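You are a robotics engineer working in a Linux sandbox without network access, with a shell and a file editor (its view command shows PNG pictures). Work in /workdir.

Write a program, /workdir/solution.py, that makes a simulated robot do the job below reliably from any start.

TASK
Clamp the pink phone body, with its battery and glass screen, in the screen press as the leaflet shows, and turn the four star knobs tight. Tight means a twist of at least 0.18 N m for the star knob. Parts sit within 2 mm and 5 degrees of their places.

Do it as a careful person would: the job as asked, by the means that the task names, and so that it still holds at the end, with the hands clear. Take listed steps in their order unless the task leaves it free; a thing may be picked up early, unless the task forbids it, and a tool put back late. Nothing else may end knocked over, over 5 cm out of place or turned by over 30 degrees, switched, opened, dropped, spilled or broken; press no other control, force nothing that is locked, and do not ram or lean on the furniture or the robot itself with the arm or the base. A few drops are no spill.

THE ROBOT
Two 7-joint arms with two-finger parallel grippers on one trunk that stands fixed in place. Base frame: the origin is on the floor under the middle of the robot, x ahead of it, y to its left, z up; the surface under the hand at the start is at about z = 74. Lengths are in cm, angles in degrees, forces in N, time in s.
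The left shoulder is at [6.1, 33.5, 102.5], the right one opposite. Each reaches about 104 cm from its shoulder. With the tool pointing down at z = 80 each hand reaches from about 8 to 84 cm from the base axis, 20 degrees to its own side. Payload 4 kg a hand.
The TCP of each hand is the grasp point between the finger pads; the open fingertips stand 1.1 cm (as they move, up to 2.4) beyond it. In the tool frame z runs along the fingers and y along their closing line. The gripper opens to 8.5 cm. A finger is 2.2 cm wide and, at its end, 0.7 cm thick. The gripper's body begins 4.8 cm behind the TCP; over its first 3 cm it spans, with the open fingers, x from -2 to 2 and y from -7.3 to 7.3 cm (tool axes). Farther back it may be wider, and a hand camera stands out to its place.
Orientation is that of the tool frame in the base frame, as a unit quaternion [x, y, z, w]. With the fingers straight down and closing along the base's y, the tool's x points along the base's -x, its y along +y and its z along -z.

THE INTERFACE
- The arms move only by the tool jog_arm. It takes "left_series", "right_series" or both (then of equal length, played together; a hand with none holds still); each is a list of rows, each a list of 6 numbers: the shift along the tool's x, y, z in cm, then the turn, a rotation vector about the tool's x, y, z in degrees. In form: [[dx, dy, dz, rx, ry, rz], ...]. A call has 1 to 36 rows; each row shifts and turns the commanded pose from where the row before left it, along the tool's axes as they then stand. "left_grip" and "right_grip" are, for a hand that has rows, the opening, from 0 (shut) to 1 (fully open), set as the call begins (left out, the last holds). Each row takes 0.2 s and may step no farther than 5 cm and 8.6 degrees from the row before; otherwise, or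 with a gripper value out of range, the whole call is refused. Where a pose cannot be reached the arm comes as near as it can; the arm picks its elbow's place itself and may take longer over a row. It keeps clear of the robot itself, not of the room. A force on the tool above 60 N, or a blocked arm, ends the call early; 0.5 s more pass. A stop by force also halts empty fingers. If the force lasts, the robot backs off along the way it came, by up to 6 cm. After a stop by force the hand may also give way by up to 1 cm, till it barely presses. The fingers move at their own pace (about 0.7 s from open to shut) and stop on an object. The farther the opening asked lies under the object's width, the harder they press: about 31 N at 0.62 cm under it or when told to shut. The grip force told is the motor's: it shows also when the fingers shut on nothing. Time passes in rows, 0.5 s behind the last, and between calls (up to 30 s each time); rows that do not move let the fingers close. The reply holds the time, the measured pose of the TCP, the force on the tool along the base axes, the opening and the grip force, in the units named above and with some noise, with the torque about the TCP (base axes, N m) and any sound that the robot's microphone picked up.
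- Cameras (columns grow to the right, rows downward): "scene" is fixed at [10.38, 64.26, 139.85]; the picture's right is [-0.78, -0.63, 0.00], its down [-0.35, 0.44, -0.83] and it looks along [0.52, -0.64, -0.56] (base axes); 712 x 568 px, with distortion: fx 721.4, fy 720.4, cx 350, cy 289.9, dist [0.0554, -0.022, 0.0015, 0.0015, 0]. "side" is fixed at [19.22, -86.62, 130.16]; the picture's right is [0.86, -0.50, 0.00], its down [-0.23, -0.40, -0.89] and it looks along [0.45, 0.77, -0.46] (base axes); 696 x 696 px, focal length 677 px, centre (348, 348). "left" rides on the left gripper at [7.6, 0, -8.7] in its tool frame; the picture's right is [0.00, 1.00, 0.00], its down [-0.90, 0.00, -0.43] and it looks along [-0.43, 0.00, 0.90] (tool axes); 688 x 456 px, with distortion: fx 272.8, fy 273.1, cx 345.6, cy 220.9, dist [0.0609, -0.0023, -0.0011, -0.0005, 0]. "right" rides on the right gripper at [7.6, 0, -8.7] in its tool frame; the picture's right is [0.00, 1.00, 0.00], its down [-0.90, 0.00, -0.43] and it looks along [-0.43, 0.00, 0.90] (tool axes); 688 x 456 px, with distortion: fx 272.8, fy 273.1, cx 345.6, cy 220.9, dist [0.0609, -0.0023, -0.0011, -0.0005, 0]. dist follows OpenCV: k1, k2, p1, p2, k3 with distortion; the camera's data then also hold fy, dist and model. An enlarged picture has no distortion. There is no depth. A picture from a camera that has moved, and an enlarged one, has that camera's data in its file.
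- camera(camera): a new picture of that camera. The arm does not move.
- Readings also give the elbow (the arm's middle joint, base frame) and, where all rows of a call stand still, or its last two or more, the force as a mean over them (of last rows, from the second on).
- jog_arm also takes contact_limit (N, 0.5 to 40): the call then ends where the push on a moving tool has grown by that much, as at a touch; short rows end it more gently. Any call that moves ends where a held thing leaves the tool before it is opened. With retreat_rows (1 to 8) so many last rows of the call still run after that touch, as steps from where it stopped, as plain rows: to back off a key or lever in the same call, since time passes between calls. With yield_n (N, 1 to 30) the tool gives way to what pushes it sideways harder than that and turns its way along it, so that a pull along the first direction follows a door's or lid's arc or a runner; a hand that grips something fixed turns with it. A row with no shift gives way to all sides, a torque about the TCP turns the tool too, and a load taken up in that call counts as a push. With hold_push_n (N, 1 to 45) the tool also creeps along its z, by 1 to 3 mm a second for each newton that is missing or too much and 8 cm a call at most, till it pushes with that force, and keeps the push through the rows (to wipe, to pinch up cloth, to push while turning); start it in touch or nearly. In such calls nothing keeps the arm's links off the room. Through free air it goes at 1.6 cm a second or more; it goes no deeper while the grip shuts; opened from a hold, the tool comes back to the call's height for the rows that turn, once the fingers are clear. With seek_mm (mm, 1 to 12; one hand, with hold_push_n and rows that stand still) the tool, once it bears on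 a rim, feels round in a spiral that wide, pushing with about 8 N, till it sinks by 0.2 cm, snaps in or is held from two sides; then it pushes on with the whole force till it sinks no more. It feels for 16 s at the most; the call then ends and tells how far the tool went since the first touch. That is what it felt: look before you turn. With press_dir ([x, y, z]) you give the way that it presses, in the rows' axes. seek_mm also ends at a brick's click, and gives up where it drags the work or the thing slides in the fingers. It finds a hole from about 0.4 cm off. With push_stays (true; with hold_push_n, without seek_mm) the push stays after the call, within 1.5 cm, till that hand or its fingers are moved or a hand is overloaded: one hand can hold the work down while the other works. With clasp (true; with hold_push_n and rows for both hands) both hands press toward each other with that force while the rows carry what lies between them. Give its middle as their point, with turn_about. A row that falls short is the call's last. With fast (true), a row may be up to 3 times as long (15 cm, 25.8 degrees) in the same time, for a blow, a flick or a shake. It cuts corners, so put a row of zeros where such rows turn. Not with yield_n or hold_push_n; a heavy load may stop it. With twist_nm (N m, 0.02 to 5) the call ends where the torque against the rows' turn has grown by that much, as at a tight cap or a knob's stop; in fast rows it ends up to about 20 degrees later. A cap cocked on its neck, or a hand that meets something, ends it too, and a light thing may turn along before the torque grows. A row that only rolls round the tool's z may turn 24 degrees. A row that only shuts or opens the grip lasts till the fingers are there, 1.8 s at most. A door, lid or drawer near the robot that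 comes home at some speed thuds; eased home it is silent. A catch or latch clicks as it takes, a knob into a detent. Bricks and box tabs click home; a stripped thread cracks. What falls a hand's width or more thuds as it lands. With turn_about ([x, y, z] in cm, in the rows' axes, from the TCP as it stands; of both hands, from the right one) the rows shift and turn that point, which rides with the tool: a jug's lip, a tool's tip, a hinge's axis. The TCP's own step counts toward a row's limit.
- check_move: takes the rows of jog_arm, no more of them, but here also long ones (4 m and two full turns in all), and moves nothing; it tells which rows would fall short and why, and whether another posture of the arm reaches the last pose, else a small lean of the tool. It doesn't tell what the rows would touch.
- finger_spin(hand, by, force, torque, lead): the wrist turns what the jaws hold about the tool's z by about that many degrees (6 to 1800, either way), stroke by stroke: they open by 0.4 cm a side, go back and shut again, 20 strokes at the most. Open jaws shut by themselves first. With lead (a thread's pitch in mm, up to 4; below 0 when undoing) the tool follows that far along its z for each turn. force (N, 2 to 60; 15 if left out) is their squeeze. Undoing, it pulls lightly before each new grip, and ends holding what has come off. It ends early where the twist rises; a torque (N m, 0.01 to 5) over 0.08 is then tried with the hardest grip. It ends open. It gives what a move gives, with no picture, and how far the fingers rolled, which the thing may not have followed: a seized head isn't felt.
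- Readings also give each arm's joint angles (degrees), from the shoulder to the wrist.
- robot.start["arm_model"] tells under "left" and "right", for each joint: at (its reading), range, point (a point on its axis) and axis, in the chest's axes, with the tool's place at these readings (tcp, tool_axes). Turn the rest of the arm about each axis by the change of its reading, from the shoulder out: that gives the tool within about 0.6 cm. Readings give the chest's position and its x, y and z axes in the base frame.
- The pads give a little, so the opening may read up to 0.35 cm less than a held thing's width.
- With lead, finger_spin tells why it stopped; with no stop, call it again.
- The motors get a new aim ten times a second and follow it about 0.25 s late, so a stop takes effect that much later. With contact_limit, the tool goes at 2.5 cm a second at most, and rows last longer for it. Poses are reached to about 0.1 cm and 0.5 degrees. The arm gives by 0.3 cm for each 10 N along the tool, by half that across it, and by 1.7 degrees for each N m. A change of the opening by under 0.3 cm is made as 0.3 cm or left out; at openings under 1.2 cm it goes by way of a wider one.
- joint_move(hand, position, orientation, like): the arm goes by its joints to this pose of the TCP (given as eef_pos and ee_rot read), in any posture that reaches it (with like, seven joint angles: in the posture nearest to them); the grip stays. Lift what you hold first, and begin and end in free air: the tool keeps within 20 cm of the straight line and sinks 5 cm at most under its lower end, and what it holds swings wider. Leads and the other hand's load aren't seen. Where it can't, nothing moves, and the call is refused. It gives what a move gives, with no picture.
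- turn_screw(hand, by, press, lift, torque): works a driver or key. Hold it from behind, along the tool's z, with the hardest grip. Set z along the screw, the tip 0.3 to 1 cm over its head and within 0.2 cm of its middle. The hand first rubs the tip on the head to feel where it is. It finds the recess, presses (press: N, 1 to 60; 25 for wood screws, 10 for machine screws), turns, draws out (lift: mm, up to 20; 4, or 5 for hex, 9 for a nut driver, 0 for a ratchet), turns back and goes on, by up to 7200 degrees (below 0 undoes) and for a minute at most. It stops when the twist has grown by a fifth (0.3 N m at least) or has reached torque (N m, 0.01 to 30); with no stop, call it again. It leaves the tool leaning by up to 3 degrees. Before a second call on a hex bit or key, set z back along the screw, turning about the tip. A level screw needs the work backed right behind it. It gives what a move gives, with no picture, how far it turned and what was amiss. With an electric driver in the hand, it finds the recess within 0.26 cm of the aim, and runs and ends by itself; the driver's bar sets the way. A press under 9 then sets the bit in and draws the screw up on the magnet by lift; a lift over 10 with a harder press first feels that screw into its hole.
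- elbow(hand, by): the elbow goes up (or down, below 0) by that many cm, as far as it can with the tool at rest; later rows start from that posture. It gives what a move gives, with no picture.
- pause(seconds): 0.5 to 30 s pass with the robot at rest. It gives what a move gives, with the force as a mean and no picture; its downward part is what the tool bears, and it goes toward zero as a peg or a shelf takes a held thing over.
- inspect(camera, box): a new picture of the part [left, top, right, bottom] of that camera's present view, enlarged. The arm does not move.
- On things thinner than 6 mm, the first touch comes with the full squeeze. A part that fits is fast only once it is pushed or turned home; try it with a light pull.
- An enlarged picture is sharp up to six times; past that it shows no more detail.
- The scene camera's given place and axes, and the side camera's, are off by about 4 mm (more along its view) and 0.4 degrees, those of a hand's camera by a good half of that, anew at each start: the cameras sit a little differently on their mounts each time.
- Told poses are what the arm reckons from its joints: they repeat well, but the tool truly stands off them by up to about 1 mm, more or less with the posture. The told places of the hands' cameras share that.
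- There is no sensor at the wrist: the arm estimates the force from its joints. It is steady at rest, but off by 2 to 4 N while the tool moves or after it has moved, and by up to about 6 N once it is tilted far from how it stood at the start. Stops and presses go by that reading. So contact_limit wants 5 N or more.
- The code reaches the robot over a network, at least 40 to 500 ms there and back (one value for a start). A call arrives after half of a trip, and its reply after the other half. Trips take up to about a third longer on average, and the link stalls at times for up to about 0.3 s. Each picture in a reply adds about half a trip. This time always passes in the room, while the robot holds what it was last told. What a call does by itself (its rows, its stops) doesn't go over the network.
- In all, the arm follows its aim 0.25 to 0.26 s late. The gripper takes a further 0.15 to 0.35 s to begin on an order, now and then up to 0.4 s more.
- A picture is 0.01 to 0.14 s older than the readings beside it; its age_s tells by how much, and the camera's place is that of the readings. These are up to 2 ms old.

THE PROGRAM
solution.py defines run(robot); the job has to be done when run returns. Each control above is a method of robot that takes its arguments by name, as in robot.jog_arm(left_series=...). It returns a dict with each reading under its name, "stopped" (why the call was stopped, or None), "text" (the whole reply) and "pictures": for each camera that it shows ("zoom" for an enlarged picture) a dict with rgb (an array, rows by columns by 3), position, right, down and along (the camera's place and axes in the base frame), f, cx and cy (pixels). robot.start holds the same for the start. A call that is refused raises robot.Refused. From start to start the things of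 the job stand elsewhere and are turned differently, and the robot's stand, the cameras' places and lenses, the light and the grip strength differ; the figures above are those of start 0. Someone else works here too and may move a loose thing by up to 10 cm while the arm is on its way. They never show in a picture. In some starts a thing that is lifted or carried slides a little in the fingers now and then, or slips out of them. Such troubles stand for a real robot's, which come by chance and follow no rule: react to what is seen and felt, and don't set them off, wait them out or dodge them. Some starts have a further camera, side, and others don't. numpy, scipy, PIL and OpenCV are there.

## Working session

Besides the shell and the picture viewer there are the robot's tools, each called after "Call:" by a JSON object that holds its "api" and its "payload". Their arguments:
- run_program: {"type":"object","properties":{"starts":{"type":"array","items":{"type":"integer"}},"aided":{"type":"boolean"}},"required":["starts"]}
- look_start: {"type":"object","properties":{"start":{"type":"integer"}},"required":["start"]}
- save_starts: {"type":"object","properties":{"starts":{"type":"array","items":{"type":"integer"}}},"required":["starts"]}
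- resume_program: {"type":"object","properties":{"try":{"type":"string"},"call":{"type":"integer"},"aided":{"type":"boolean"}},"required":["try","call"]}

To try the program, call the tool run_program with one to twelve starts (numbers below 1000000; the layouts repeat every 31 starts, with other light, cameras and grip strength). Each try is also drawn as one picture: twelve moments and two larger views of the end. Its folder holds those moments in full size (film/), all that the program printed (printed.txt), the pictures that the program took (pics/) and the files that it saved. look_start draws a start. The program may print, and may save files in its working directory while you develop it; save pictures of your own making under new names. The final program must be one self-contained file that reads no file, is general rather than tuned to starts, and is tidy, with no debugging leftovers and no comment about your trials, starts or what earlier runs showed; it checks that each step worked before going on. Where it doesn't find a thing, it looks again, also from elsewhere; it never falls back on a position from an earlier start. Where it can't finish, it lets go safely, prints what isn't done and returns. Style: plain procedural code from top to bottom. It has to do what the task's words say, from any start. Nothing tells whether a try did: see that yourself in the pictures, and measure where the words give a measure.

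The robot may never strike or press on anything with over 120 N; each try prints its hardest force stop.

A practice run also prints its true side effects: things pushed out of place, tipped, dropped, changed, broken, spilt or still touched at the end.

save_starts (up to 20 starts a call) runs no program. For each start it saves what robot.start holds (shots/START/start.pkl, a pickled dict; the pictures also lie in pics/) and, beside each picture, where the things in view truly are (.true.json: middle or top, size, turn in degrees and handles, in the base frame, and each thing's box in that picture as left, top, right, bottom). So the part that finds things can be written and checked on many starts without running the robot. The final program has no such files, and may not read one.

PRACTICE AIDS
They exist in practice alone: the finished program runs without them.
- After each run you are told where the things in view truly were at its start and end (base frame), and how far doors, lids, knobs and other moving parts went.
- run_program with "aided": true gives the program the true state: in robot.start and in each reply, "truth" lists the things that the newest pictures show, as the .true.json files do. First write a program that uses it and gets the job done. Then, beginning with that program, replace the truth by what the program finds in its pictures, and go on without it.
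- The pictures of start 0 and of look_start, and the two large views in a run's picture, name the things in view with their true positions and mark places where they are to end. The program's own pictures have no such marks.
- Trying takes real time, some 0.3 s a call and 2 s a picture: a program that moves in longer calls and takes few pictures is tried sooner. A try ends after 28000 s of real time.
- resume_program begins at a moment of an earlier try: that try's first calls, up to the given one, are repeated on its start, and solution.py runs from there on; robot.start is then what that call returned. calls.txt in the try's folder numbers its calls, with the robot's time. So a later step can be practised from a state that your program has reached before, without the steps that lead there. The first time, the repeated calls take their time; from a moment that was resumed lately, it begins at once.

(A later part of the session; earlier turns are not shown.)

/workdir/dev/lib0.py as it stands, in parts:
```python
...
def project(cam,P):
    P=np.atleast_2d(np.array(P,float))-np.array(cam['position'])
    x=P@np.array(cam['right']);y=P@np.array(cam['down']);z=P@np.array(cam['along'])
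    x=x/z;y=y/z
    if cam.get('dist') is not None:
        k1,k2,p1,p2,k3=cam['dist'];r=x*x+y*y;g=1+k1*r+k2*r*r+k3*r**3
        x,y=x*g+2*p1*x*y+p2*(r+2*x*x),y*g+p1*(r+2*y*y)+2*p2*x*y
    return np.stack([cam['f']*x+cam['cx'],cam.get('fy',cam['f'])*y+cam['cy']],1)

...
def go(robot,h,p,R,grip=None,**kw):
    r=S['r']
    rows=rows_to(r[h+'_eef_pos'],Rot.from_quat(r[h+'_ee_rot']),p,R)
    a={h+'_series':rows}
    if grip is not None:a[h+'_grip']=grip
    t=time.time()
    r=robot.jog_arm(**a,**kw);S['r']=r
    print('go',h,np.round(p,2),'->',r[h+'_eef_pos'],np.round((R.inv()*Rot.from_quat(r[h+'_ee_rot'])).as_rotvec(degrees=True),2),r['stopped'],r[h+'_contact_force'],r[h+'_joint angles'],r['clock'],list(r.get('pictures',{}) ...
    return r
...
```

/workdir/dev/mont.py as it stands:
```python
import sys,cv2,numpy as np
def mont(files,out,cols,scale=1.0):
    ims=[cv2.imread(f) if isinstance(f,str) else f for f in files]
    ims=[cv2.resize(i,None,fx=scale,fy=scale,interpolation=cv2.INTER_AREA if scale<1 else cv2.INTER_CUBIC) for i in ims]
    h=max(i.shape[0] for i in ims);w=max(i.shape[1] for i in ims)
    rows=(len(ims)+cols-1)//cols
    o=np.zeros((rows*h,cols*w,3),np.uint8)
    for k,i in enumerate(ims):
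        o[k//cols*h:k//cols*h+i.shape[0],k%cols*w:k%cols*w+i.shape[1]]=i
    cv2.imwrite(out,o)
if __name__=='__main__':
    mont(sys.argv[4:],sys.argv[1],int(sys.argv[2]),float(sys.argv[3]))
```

Call:
{"api": "run_program", "payload": {"starts": [0], "aided": true}}

```text
start 0: the program ran to its end; ended at 105 s after 92 calls; force stops 0; side effects: none; picture: runs/004_start0/film.png
truly, at the start (base frame, cm): corner guide middle [84.9, -25.9, 75.2], turned -129.0 degrees; corner guide middle [75.4, 3.4, 75.2], turned 148.0 degrees; corner guide middle [72.1, -11.4, 75.2], turned 104.0 degrees; corner guide middle [49.2, -25.5, 75.2], turned 4.0 degrees; pink phone body middle [42.9, 14.2, 75.3], turned 25.0 degrees; slim battery middle [46.6, 6.0, 75.2], turned 25.0 degrees; glass screen middle [65.5, 28.4, 75.1], turned -8.0 degrees; foam pad middle [64.3, 19.5, 75.3], turned -8.0 degrees; pressure plate middle [57.4, -20.0, 74.5], turned -81.0 degrees; cross bar middle [69.1, -26.4, 74.5], turned -89.0 degrees; cross bar middle [85.5, -37.1, 74.5], turned -4.0 degrees; star knob middle [71.9, 10.3, 75.0], turned 109.0 degrees; star knob middle [56.1, -35.0, 75.0], turned 80.0 degrees; star knob middle [44.8, -16.8, 75.0], turned 60.0 degrees; star knob middle [71.6, -20.3, 75.0], turned 20.0 degrees; parts rest middle [44.7, 10.1, 74.5], turned -65.0 degrees
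truly, at the end (base frame, cm): corner guide middle [84.9, -25.9, 75.2], turned -129.0 degrees; corner guide middle [75.4, 3.4, 75.2], turned 148.0 degrees; corner guide middle [72.1, -11.4, 75.2], turned 104.0 degrees; corner guide middle [49.2, -25.5, 75.2], turned 4.0 degrees; pink phone body middle [42.9, 14.2, 75.3], turned 25.0 degrees; slim battery middle [46.6, 6.0, 75.2], turned 25.0 degrees; glass screen middle [65.5, 28.4, 75.1], turned -8.0 degrees; foam pad middle [64.3, 19.5, 75.3], turned -8.0 degrees; pressure plate middle [57.4, -20.0, 74.5], turned -81.0 degrees; cross bar middle [69.1, -26.4, 74.5], turned -89.0 degrees; cross bar middle [85.5, -37.1, 74.5], turned -4.0 degrees; star knob middle [71.9, 10.3, 75.0], turned 109.0 degrees; star knob middle [56.1, -35.0, 75.0], turned 80.0 degrees; star knob middle [44.8, -16.8, 75.0], turned 60.0 degrees; star knob middle [71.6, -20.3, 75.0], turned 20.0 degrees; press base middle [60.5, 0.0, 76.9], turned -90.0 degrees
13.9, -31.8, 114.8] 27.2 [] 1.1
go left [47.92  3.18 81.38] -> [47.88, 3.12, 81.35] [-0.24  0.15 -0.02] None [0.5, -0.3, -0.7] [62.7, 66.6, 54.1, 61.7, 148.7, -90.3, 47.6] 31.6 [] 1.5
go left [44.3   7.33 82.56] -> [44.27, 7.35, 82.53] [ 0.08  0.03 -0.39] None [0.9, 1.1, 0.2] [70.6, 37.2, 51.1, 123.0, 107.2, -29.2, 63.8] 35.8 [] 1.3
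go left [65.07 25.32 81.18] -> [65.13, 25.24, 81.16] [-0.02 -0.19  0.31] None [-0.4, -1.2, -0.4] [43.6, 64.5, 54.5, 69.1, 155.5, -64.5, 98.1] 41.4 [] 2.1
go left [62.17 30.32 81.8 ] -> [62.17, 30.38, 81.95] [ 0.08 -0.15 -0.05] None [0.4, 0.8, 0.2] [17.4, 42.8, 36.3, 109.6, 95.2, -40.4, 108.0] 46.2 [] 1.7
go left [60.51 20.17 81.8 ] -> [60.56, 20.1, 81.71] [-0.35 -0.15 -0.29] None [1.5, -0.3, 0.0] [37.3, 40.4, 32.8, 114.4, 86.8, -16.8, 81.7] 49.5 [] 0.8
go left [ 45  30 100] -> [45.0, 30.03, 99.99] [ 0.11 -0.11  0.23] None [0.8, 1.0, -1.1] [57.2, 27.9, 78.3, 100.8, 151.6, -74.9, 27.7] 53.9 [] 1.5
go right [ 52.31 -25.5   81.08] -> [52.3, -25.45, 81.02] [ 0.05  0.15 -0.22] None [4.1, -0.4, 0.6] [-17.6, 69.8, -61.6, 68.7, 43.1, 92.8, 141.0] 55.8 [] 1.3
go right [ 47.29 -27.11  81.36] -> [47.27, -27.12, 81.4] [ 0.31  0.05 -0.01] None [-0.4, 0.2, 1.7] [-49.5, 56.0, -71.7, 129.1, 91.0, 36.2, 137.7] 60.3 [] 1.5
go right [ 74.71 -20.3   80.88] -> [69.45, -21.6, 81.05] [-0.16 -9.22 -8.16] None [3.2, 0.7, 1.3] [7.4, 83.4, -58.2, 4.3, 53.6, 110.1, 176.0] 65.4 [] 2.0
go right [ 62.45 -20.3   81.65] -> [62.48, -20.32, 81.65] [ 0.3  -0.06  0.13] None [1.4, 2.5, 2.2] [-13.4, 55.8, -50.3, 120.3, 128.6, 56.1, 54.2] 71.0 [] 2.2
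go right [ 69.1  -23.29  80.88] -> [69.09, -23.31, 80.85] [ 0.1   0.08 -0.06] None [3.2, 3.1, 0.5] [36.8, 70.6, 52.6, 48.9, 156.1, -78.3, 85.6] 77.9 [] 3.1
go right [ 65.88 -26.97  81.81] -> [65.84, -26.97, 81.79] [-0.05 -0.09  0.03] None [-0.7, -0.1, -0.2] [32.5, 47.7, 45.3, 101.2, 107.2, -35.3, 65.0] 83.0 [] 1.8
go right [ 60.48 -19.51  80.88] -> [60.46, -19.44, 80.91] [ 0.11  0.12 -0.15] None [3.1, -0.1, 1.0] [26.1, 73.5, 51.2, 38.4, 136.5, -106.4, 12.8] 87.2 [] 1.4
go right [ 53.6 -20.6  81.5] -> [53.64, -20.65, 81.5] [-0.03 -0.04  0.35] None [1.6, 0.0, 1.3] [59.9, 49.5, 64.9, 127.6, 74.5, -40.1, 87.0] 91.8 [] 1.6
go right [63.61  0.   85.08] -> [62.27, -2.66, 84.48] [ 0.05 -7.2  -1.28] None [2.2, -0.7, 1.5] [26.0, 79.7, 55.6, 2.5, 116.6, -115.5, -25.1] 97.7 [] 2.6
go right [57.52 -8.2  84.64] -> [57.44, -8.18, 84.75] [ 0.22  0.05 -0.21] None [0.5, -1.6, 3.3] [16.4, 39.5, 9.2, 102.6, 114.2, -39.0, 113.5] 103.1 [] 2.2
```

```bash
cd /workdir; python - <<'E'
import sys;sys.path.insert(0,'dev')
from mont import mont
import pickle
O=pickle.load(open('runs/004_start0/views.pkl','rb'))
mont([O['leaf%d'%i]['rgb'][::-1,::-1,::-1].copy() for i in range(9)],'view/a.png',3)
g=lambda n:O[n]['rgb'][:,:,::-1].copy()
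mont([g(n) for n in 'base_top base_60 base_60b body_top body_45 bat_top bat_45 glass_top glass_45'.split()],'view/b.png',3)
mont([g(n) for n in 'foam_45 guide_top guide_50 knob_top knob_70 bar_top bar_50 plate_top plate_50'.split()],'view/c.png',3)
E
```

```text
(no output)
```

View /workdir/view/a.png

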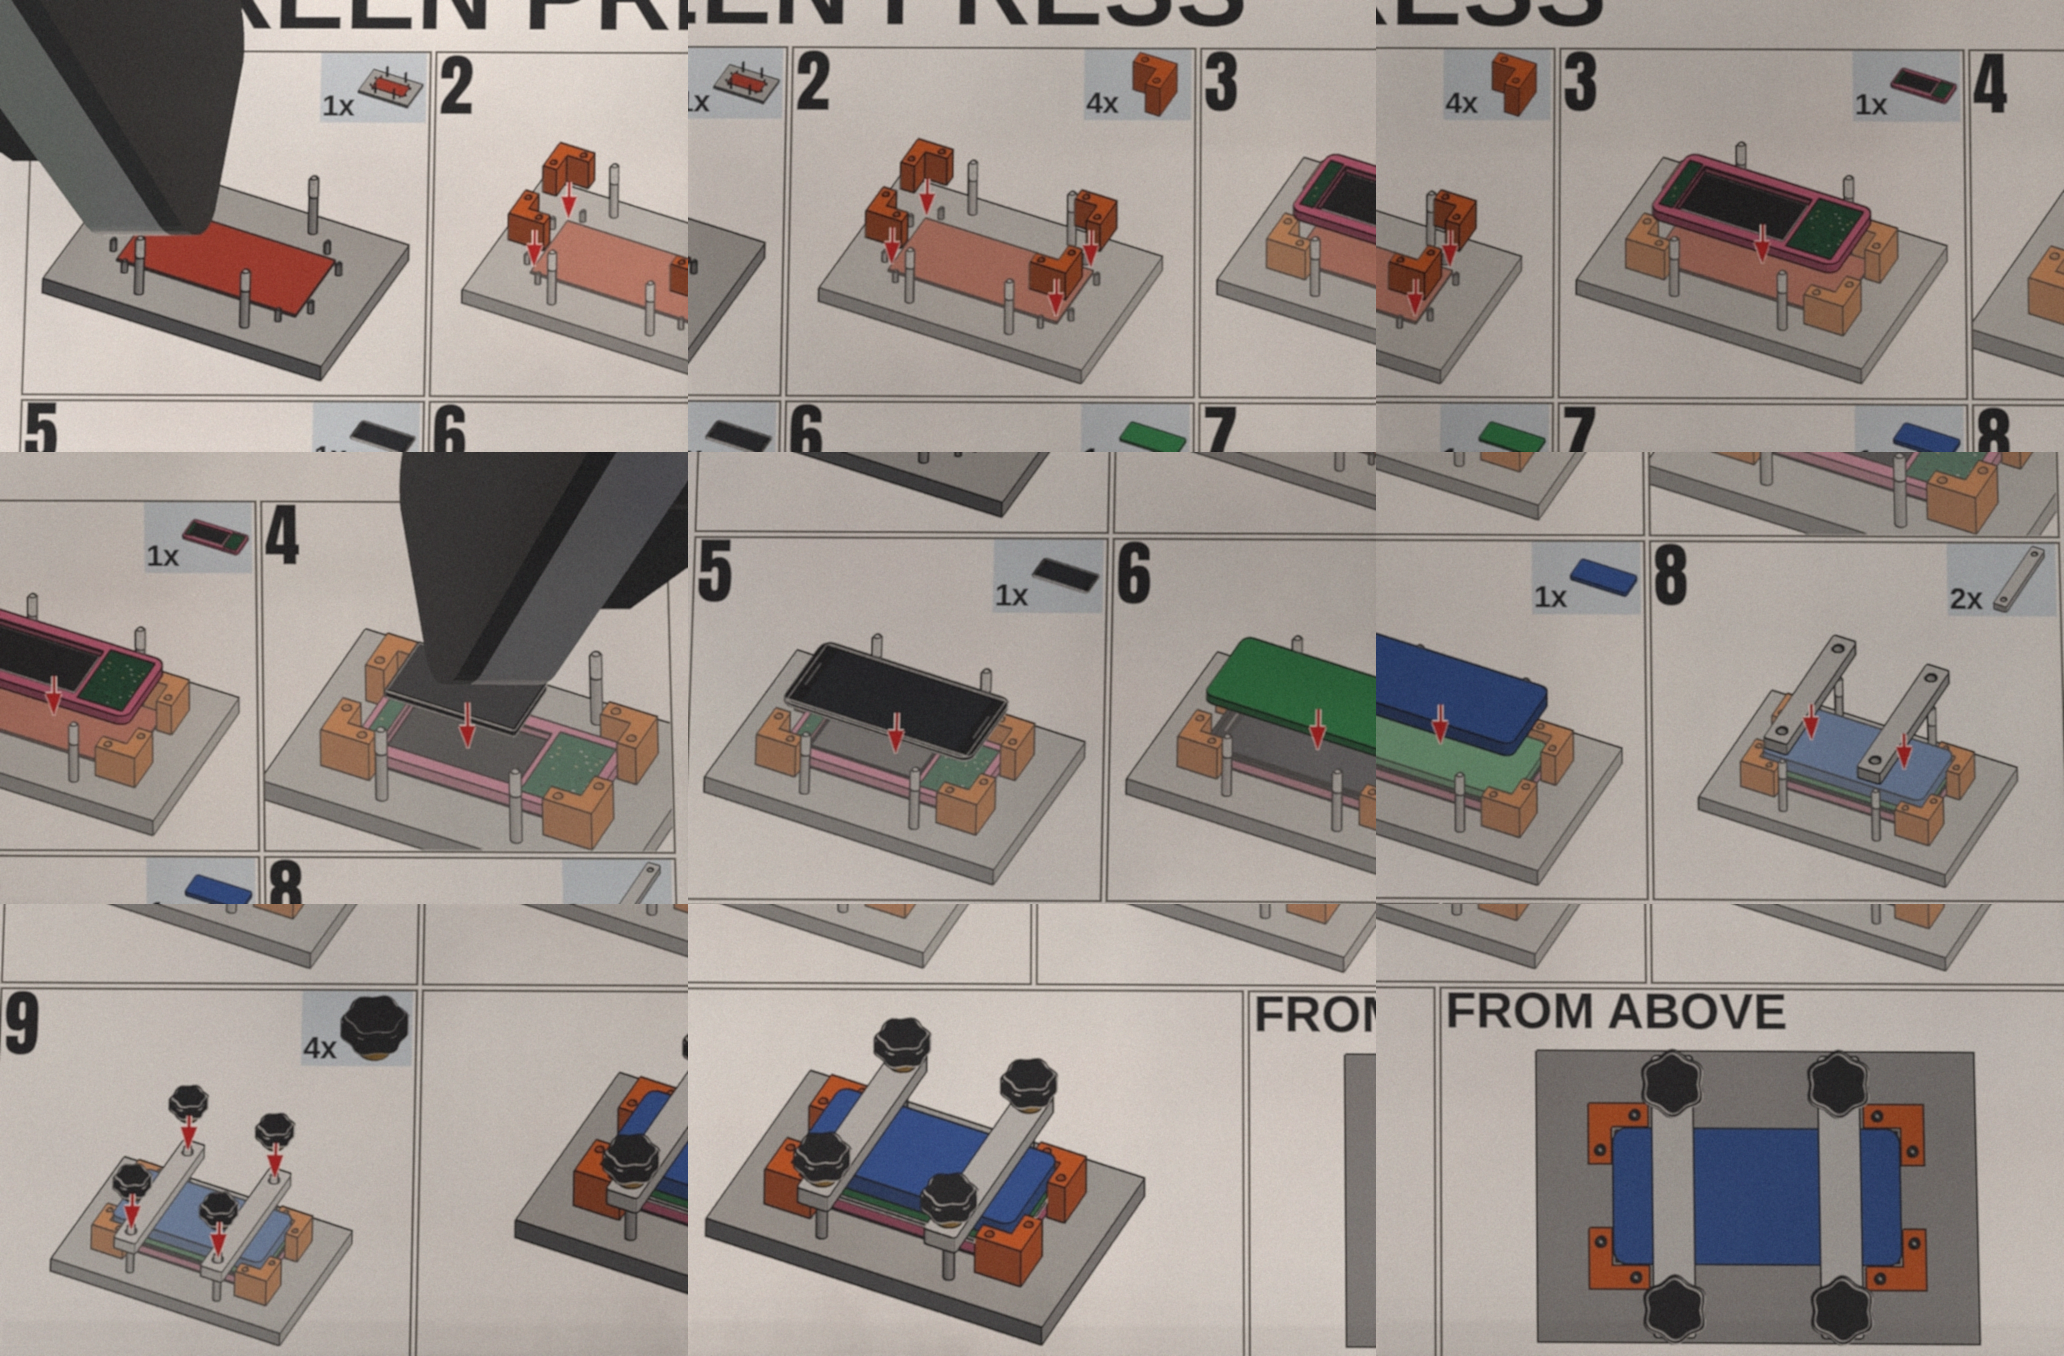

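View /workdir/view/b.png

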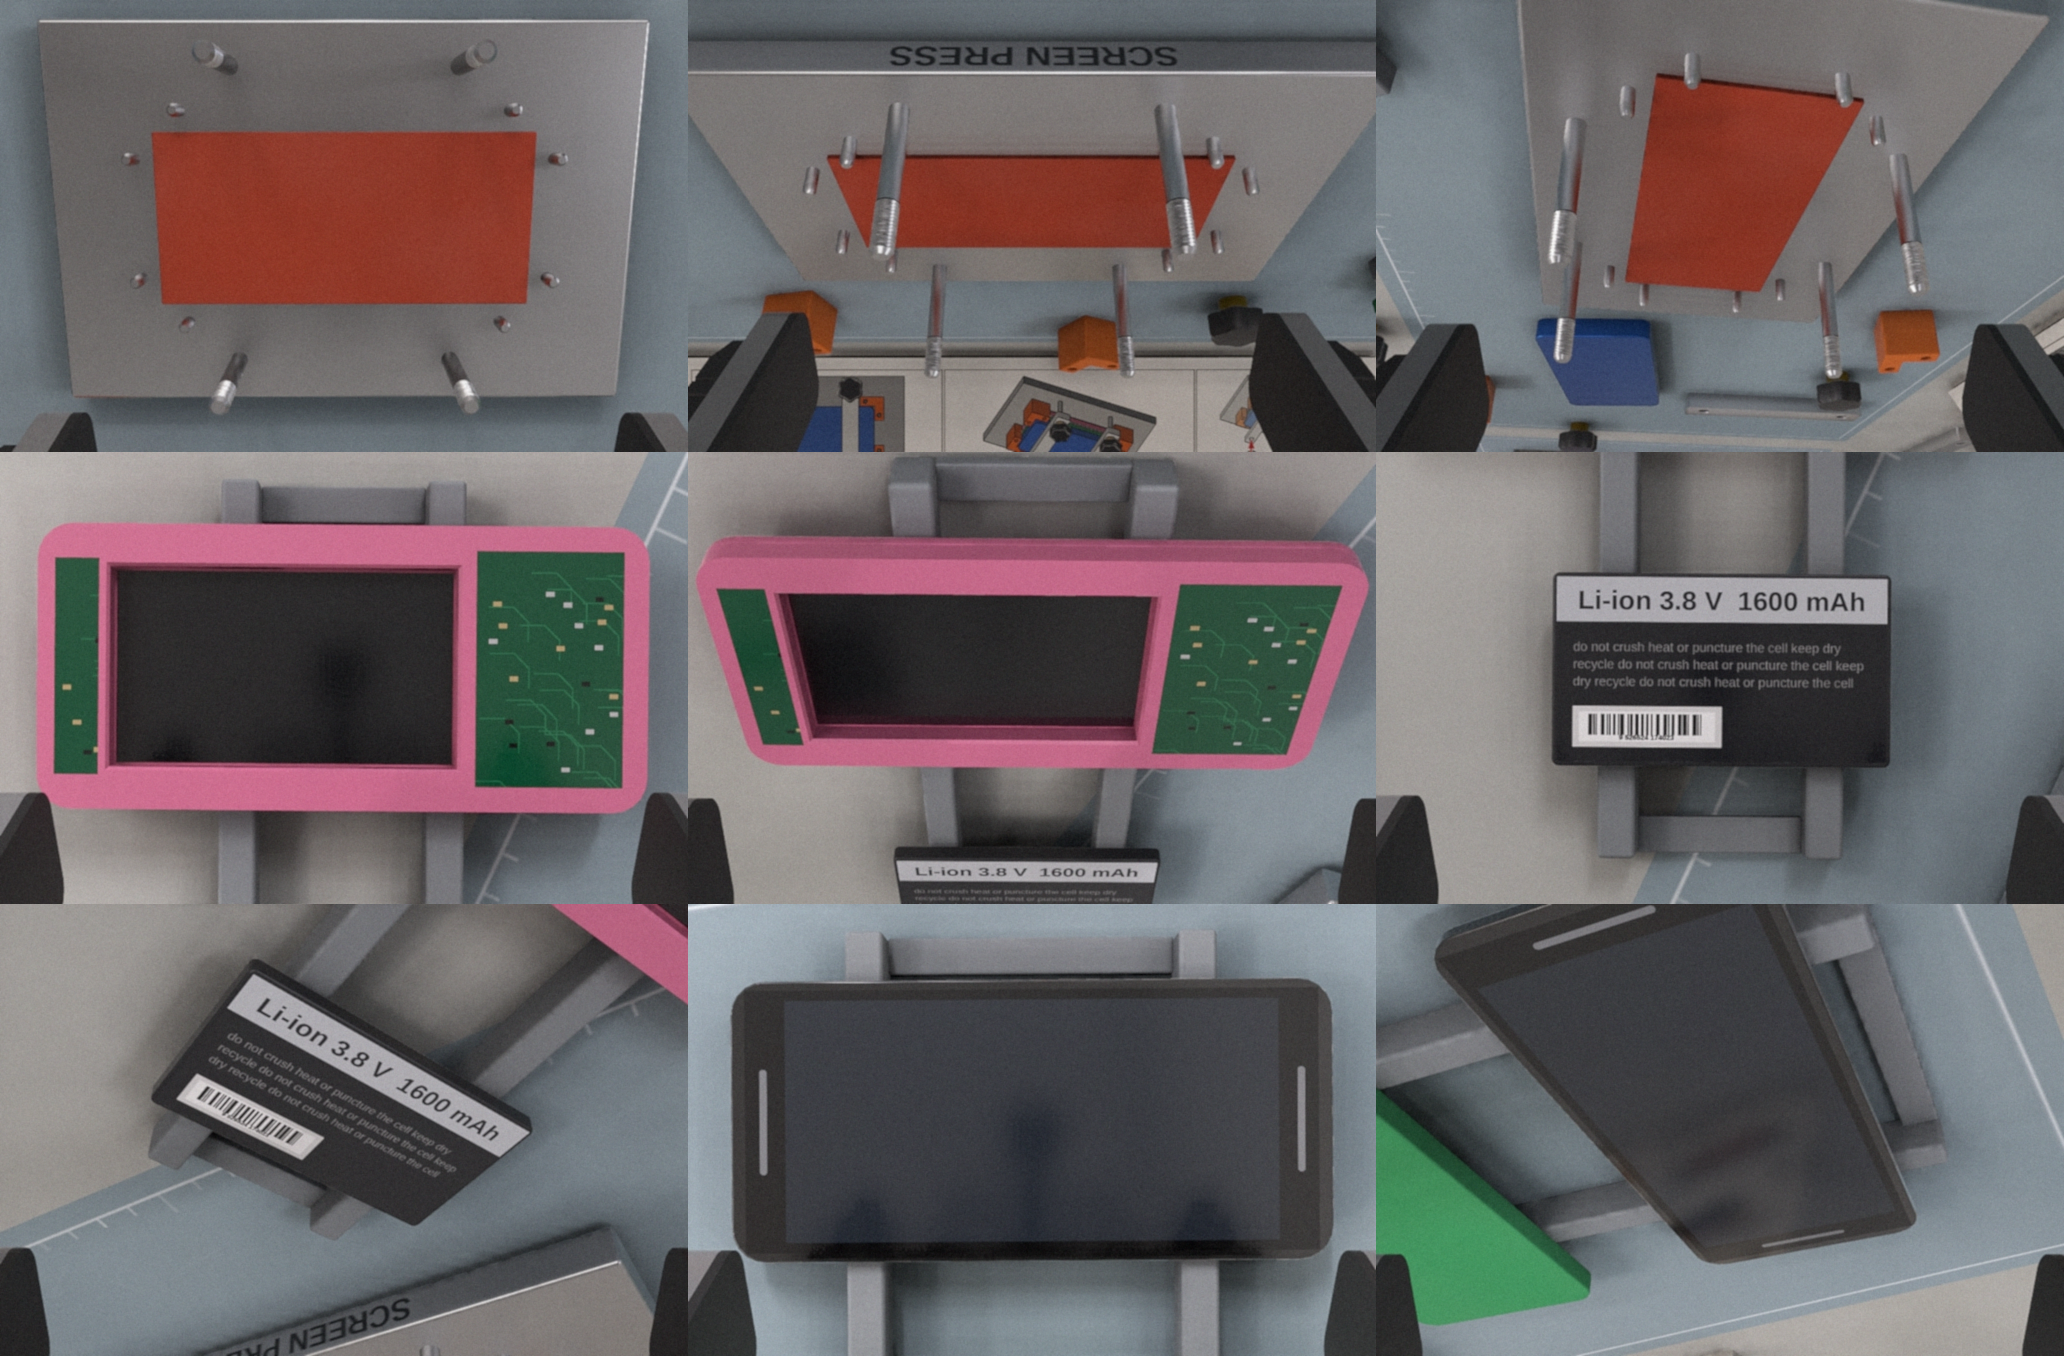

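View /workdir/view/c.png

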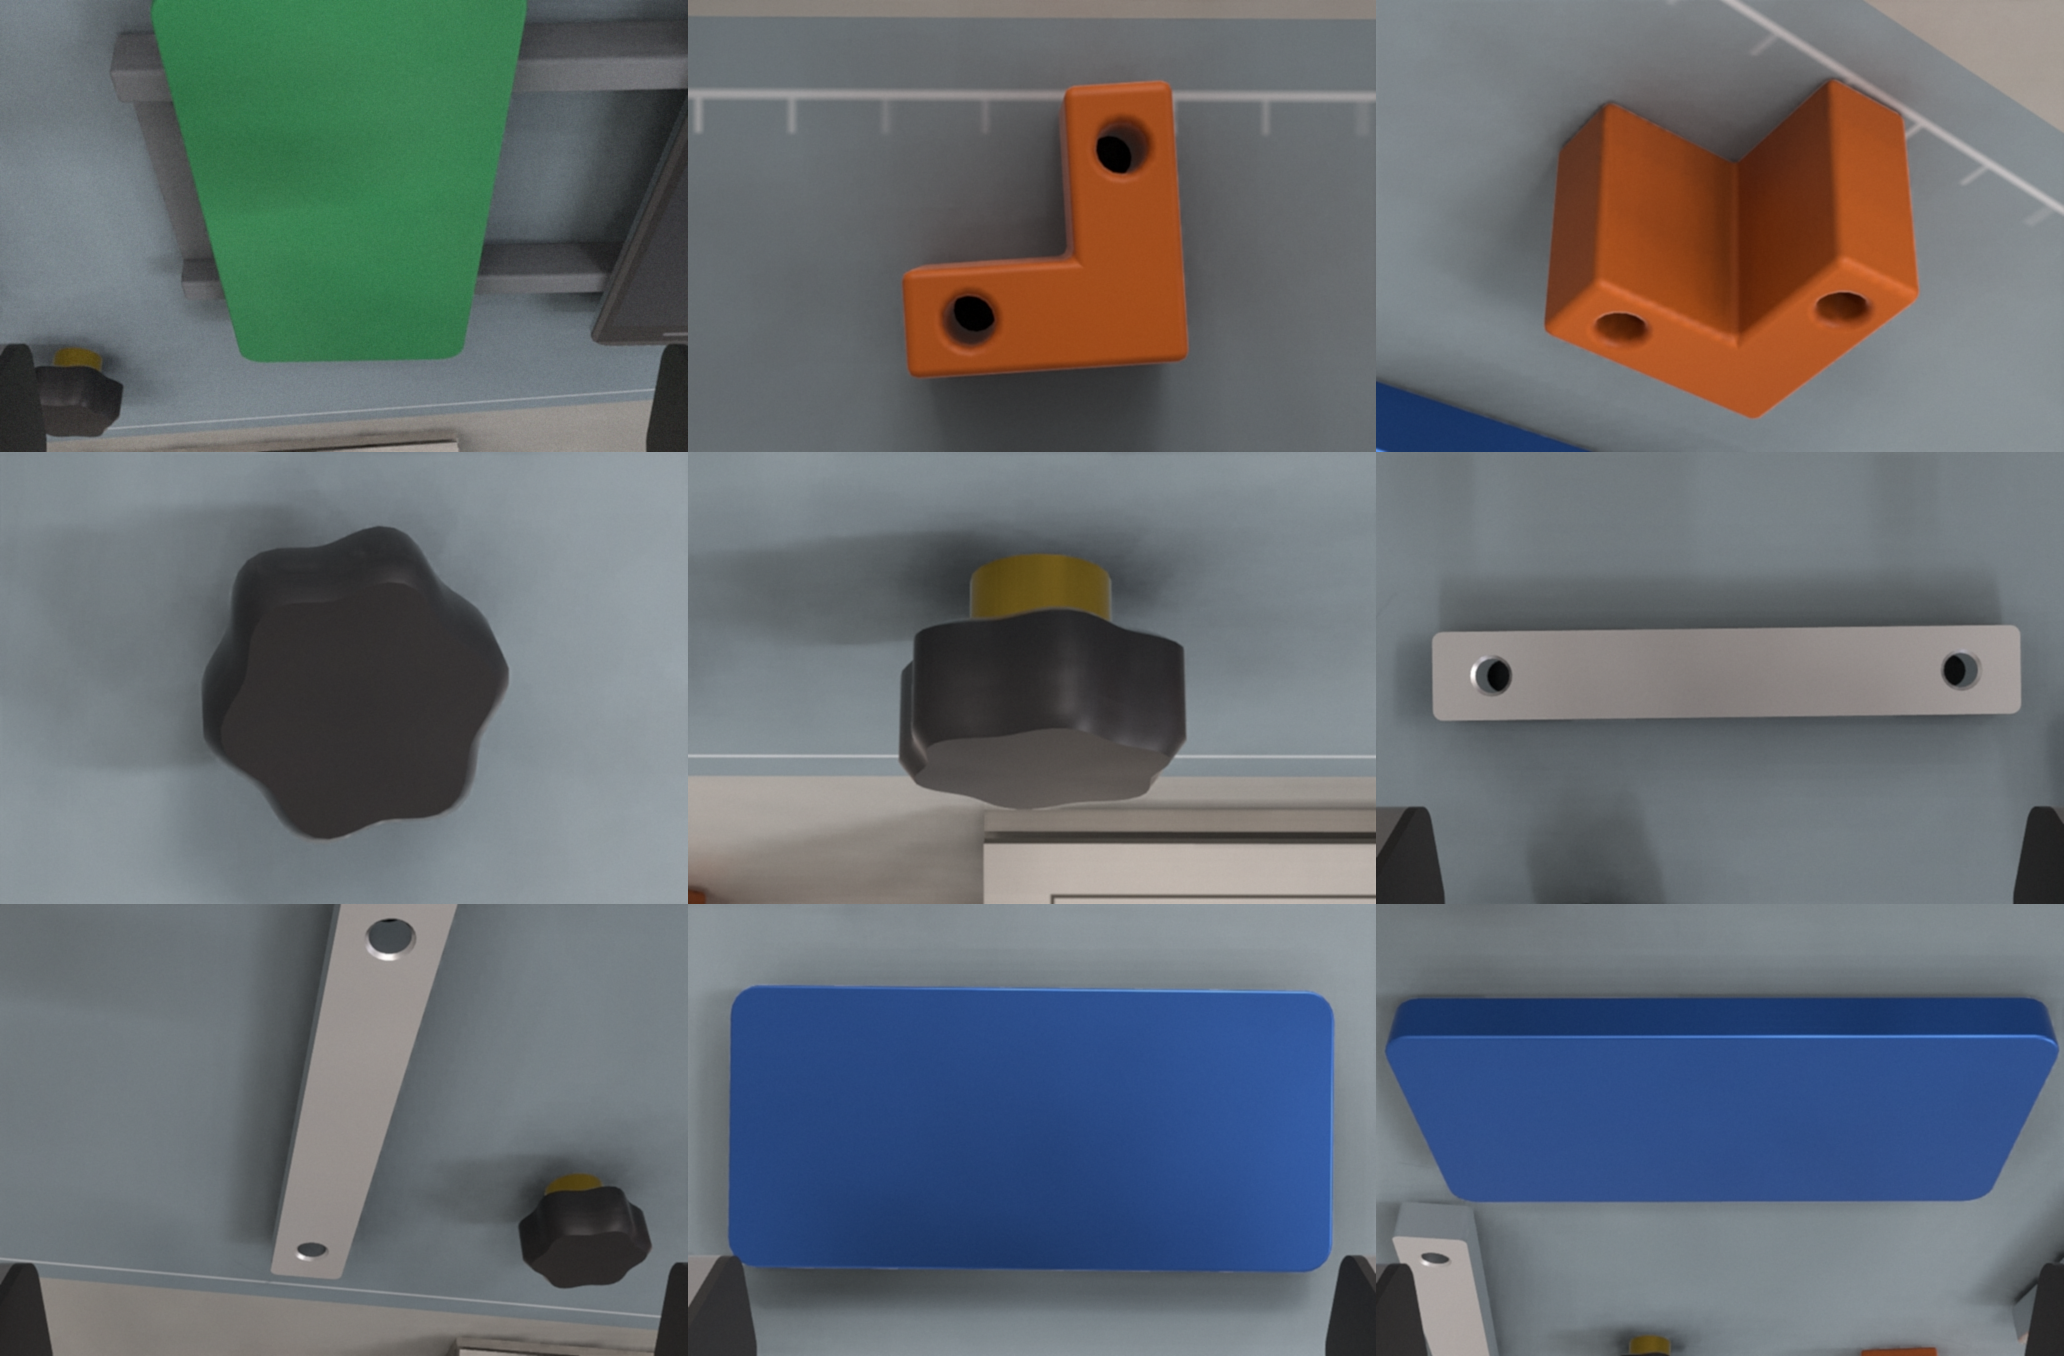

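```bash
cd /workdir; cat > dev/ortho.py <<'E'
import sys;sys.path.insert(0,'dev')
from lib0 import *
from mont import mont
import glob
def ortho(cam,z=74,x0=25,x1=110,y0=-65,y1=60,k=5):
    xs=np.arange(x1,x0,-1/k);ys=np.arange(y1,y0,-1/k)
    X,Y=np.meshgrid(xs,ys,indexing='ij')
    uv=project(cam,np.stack([X.ravel(),Y.ravel(),np.full(X.size,z)],1)).reshape(*X.shape,2).astype(np.float32)
    return cv2.remap(cam['rgb'][:,:,::-1].copy(),uv[...,0],uv[...,1],cv2.INTER_LINEAR)
def truth(s):
    T={}
    for f in glob.glob(f'shots/{s}/pics/*.true.json'):
        for t in json.load(open(f))['things']:
            T[(t['name'],tuple(t['centre']))]=t
    return list(T.values())
if __name__=='__main__':
    ims=[]
    for s in range(22):
        d=pickle.load(open(f'shots/{s}/start.pkl','rb'))
        cams=d['pictures']
        c=cams['scene'] if cams['scene']['position'][1]<0 else cams['side']
        o=ortho(c)
        res=[]
        for n in ('scene','side'):
            m=ortho(cams[n],75.4,45,80,-20,20,10);h=cv2.cvtColor(m,cv2.COLOR_BGR2HSV)
            mk=(((h[...,0]<8)|(h[...,0]>175))&(h[...,1]>70)).astype(np.uint8)
            cs=cv2.findContours(mk,0,1)[0];r=cv2.minAreaRect(max(cs,key=cv2.contourArea))
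            res.append(np.round([80-r[0][1]/10,20-r[0][0]/10,max(r[1])/10,min(r[1])/10,-((r[2]+45)%90-45)],1).tolist())
        R=Rot.from_quat(d['left_ee_rot']);cp=R.inv().apply(np.array(cams['left']['position'])-d['left_eef_pos'])
        T=truth(s)
        far=sorted([round(min(np.hypot(t['centre'][0]-6,t['centre'][1]-y) for y in(33.4,-33.4))) for t in T if t['name'] not in('purple cell',)])[::-1][:5]
        print(s,res,np.round(cp,2),far,[(t['yaw']) for t in T if t['name'][:4] in('pink','slim','glas')])
        for t in T:
            cv2.circle(o,(int((60-t['centre'][1])*5),int((110-t['centre'][0])*5)),3,(255,0,255),-1)
        cv2.putText(o,str(s),(10,30),0,1,(0,255,255),2)
        ims.append(o)
    mont(ims[:12],'view/a.png',3);mont(ims[12:],'view/b.png',3)
E
python dev/ortho.py
```

```text
0 [[60.0, 1.4, 12.1, 5.9, -0.0], [60.6, 0.3, 12.8, 5.7, -0.0]] [ 7.55 -0.14 -8.66] [80, 79, 76, 70, 70] [25.0, 25.0, -8.0]
1 [[64.6, -5.4, 13.2, 5.9, -0.0], [66.4, -3.9, 13.3, 6.0, -0.0]] [ 7.56 -0.12 -8.66] [88, 78, 71, 71, 66] [1.0, 1.0, 19.0]
2 [[65.8, 9.4, 11.5, 5.1, -0.0], [66.3, 10.9, 13.6, 6.2, -0.7]] [ 7.56 -0.13 -8.71] [89, 78, 78, 71, 63] [36.0, 36.0, -1.0]
3 [[64.8, -1.0, 12.8, 6.0, -0.6], [65.8, -1.0, 13.8, 6.9, -0.9]] [ 7.56 -0.09 -8.66] [82, 77, 72, 71, 70] [13.0, 13.0, 0.0]
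4 [[65.1, 5.6, 12.5, 5.6, -0.0], [64.7, 6.3, 12.8, 6.2, -0.0]] [ 7.58 -0.13 -8.68] [86, 79, 79, 76, 70] [13.0, 13.0, 11.0]
5 [[59.8, 10.8, 13.1, 6.0, -0.0], [60.8, 10.3, 12.8, 6.4, -1.2]] [ 7.58 -0.12 -8.67] [78, 74, 69, 68, 64] [14.0, 14.0, -2.0]
6 [[59.7, 14.8, 10.4, 6.4, -0.0], [60.6, 14.3, 11.4, 5.7, -0.0]] [ 7.58 -0.11 -8.65] [78, 73, 71, 69, 66] [12.0, 12.0, -4.0]
7 [[59.4, 9.6, 12.9, 5.8, -0.0], [61.7, 11.2, 13.1, 6.2, -1.7]] [ 7.58 -0.12 -8.64] [74, 73, 71, 66, 64] [29.0, 29.0, 3.0]
8 [[60.4, -5.9, 12.3, 5.7, -0.0], [60.4, -5.1, 13.3, 6.1, 0.7]] [ 7.56 -0.13 -8.67] [75, 73, 71, 68, 64] [8.0, 8.0, -25.0]
9 [[60.6, 10.0, 12.5, 5.7, -0.0], [61.0, 8.3, 13.8, 6.3, 1.0]] [ 7.56 -0.13 -8.68] [73, 70, 66, 64, 63] [17.0, 17.0, -21.0]
10 [[71.0, -4.1, 13.1, 6.3, -0.0], [70.8, -5.7, 10.0, 6.3, -0.0]] [ 7.56 -0.13 -8.7 ] [81, 80, 78, 72, 69] [20.0, 20.0, -8.0]
11 [[66.0, 4.5, 12.2, 5.5, -0.0], [65.0, 6.1, 12.8, 6.1, -0.0]] [ 7.57 -0.11 -8.66] [77, 76, 73, 71, 70] [10.0, 10.0, 21.0]
12 [[60.2, -0.4, 13.6, 6.4, -1.5], [61.1, 0.1, 12.9, 6.1, -1.3]] [ 7.56 -0.11 -8.66] [78, 76, 70, 69, 69] [35.0, 35.0, -14.0]
13 [[61.3, 1.4, 14.0, 6.0, -0.0], [60.6, -1.3, 15.4, 7.0, -3.3]] [ 7.55 -0.13 -8.69] [84, 71, 71, 70, 67] [6.0, 6.0, 0.0]
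14 [[62.0, 9.2, 13.3, 6.0, 0.8], [60.3, 10.1, 12.9, 6.0, -1.2]] [ 7.58 -0.15 -8.64] [78, 73, 70, 69, 68] [34.0, 34.0, 1.0]
15 [[60.6, 10.2, 12.4, 5.7, -0.0], [60.8, 9.4, 12.3, 6.2, -0.0]] [ 7.55 -0.13 -8.63] [78, 70, 69, 68, 65] [-9.0, -9.0, -21.0]
16 [[65.2, -5.0, 12.2, 5.6, -0.0], [65.8, -6.2, 9.3, 6.3, -0.8]] [ 7.54 -0.14 -8.69] [81, 78, 77, 72, 72] [-4.0, -4.0, 2.0]
17 [[67.0, -3.4, 12.9, 5.9, -0.0], [66.2, -5.5, 13.1, 6.2, 1.2]] [ 7.58 -0.13 -8.66] [81, 78, 66, 65, 65] [24.0, 24.0, 4.0]
18 [[60.1, -4.7, 12.6, 5.9, -0.0], [60.3, -4.5, 12.8, 6.2, -1.8]] [ 7.54 -0.12 -8.66] [76, 73, 70, 68, 65] [33.0, 33.0, -4.0]
19 [[60.7, -5.2, 12.7, 5.8, 0.6], [60.7, -4.9, 13.1, 5.8, -0.0]] [ 7.58 -0.13 -8.67] [73, 72, 68, 63, 61] [30.0, 30.0, -10.0]
20 [[59.8, 9.8, 12.1, 5.6, -0.0], [60.5, 9.7, 13.0, 6.4, -0.8]] [ 7.57 -0.16 -8.65] [78, 73, 70, 69, 67] [29.0, 29.0, -9.0]
21 [[65.8, 3.6, 12.1, 5.6, 0.6], [64.6, 5.1, 13.1, 6.2, 0.6]] [ 7.56 -0.14 -8.69] [78, 75, 74, 69, 68] [-22.0, -22.0, -20.0]
```

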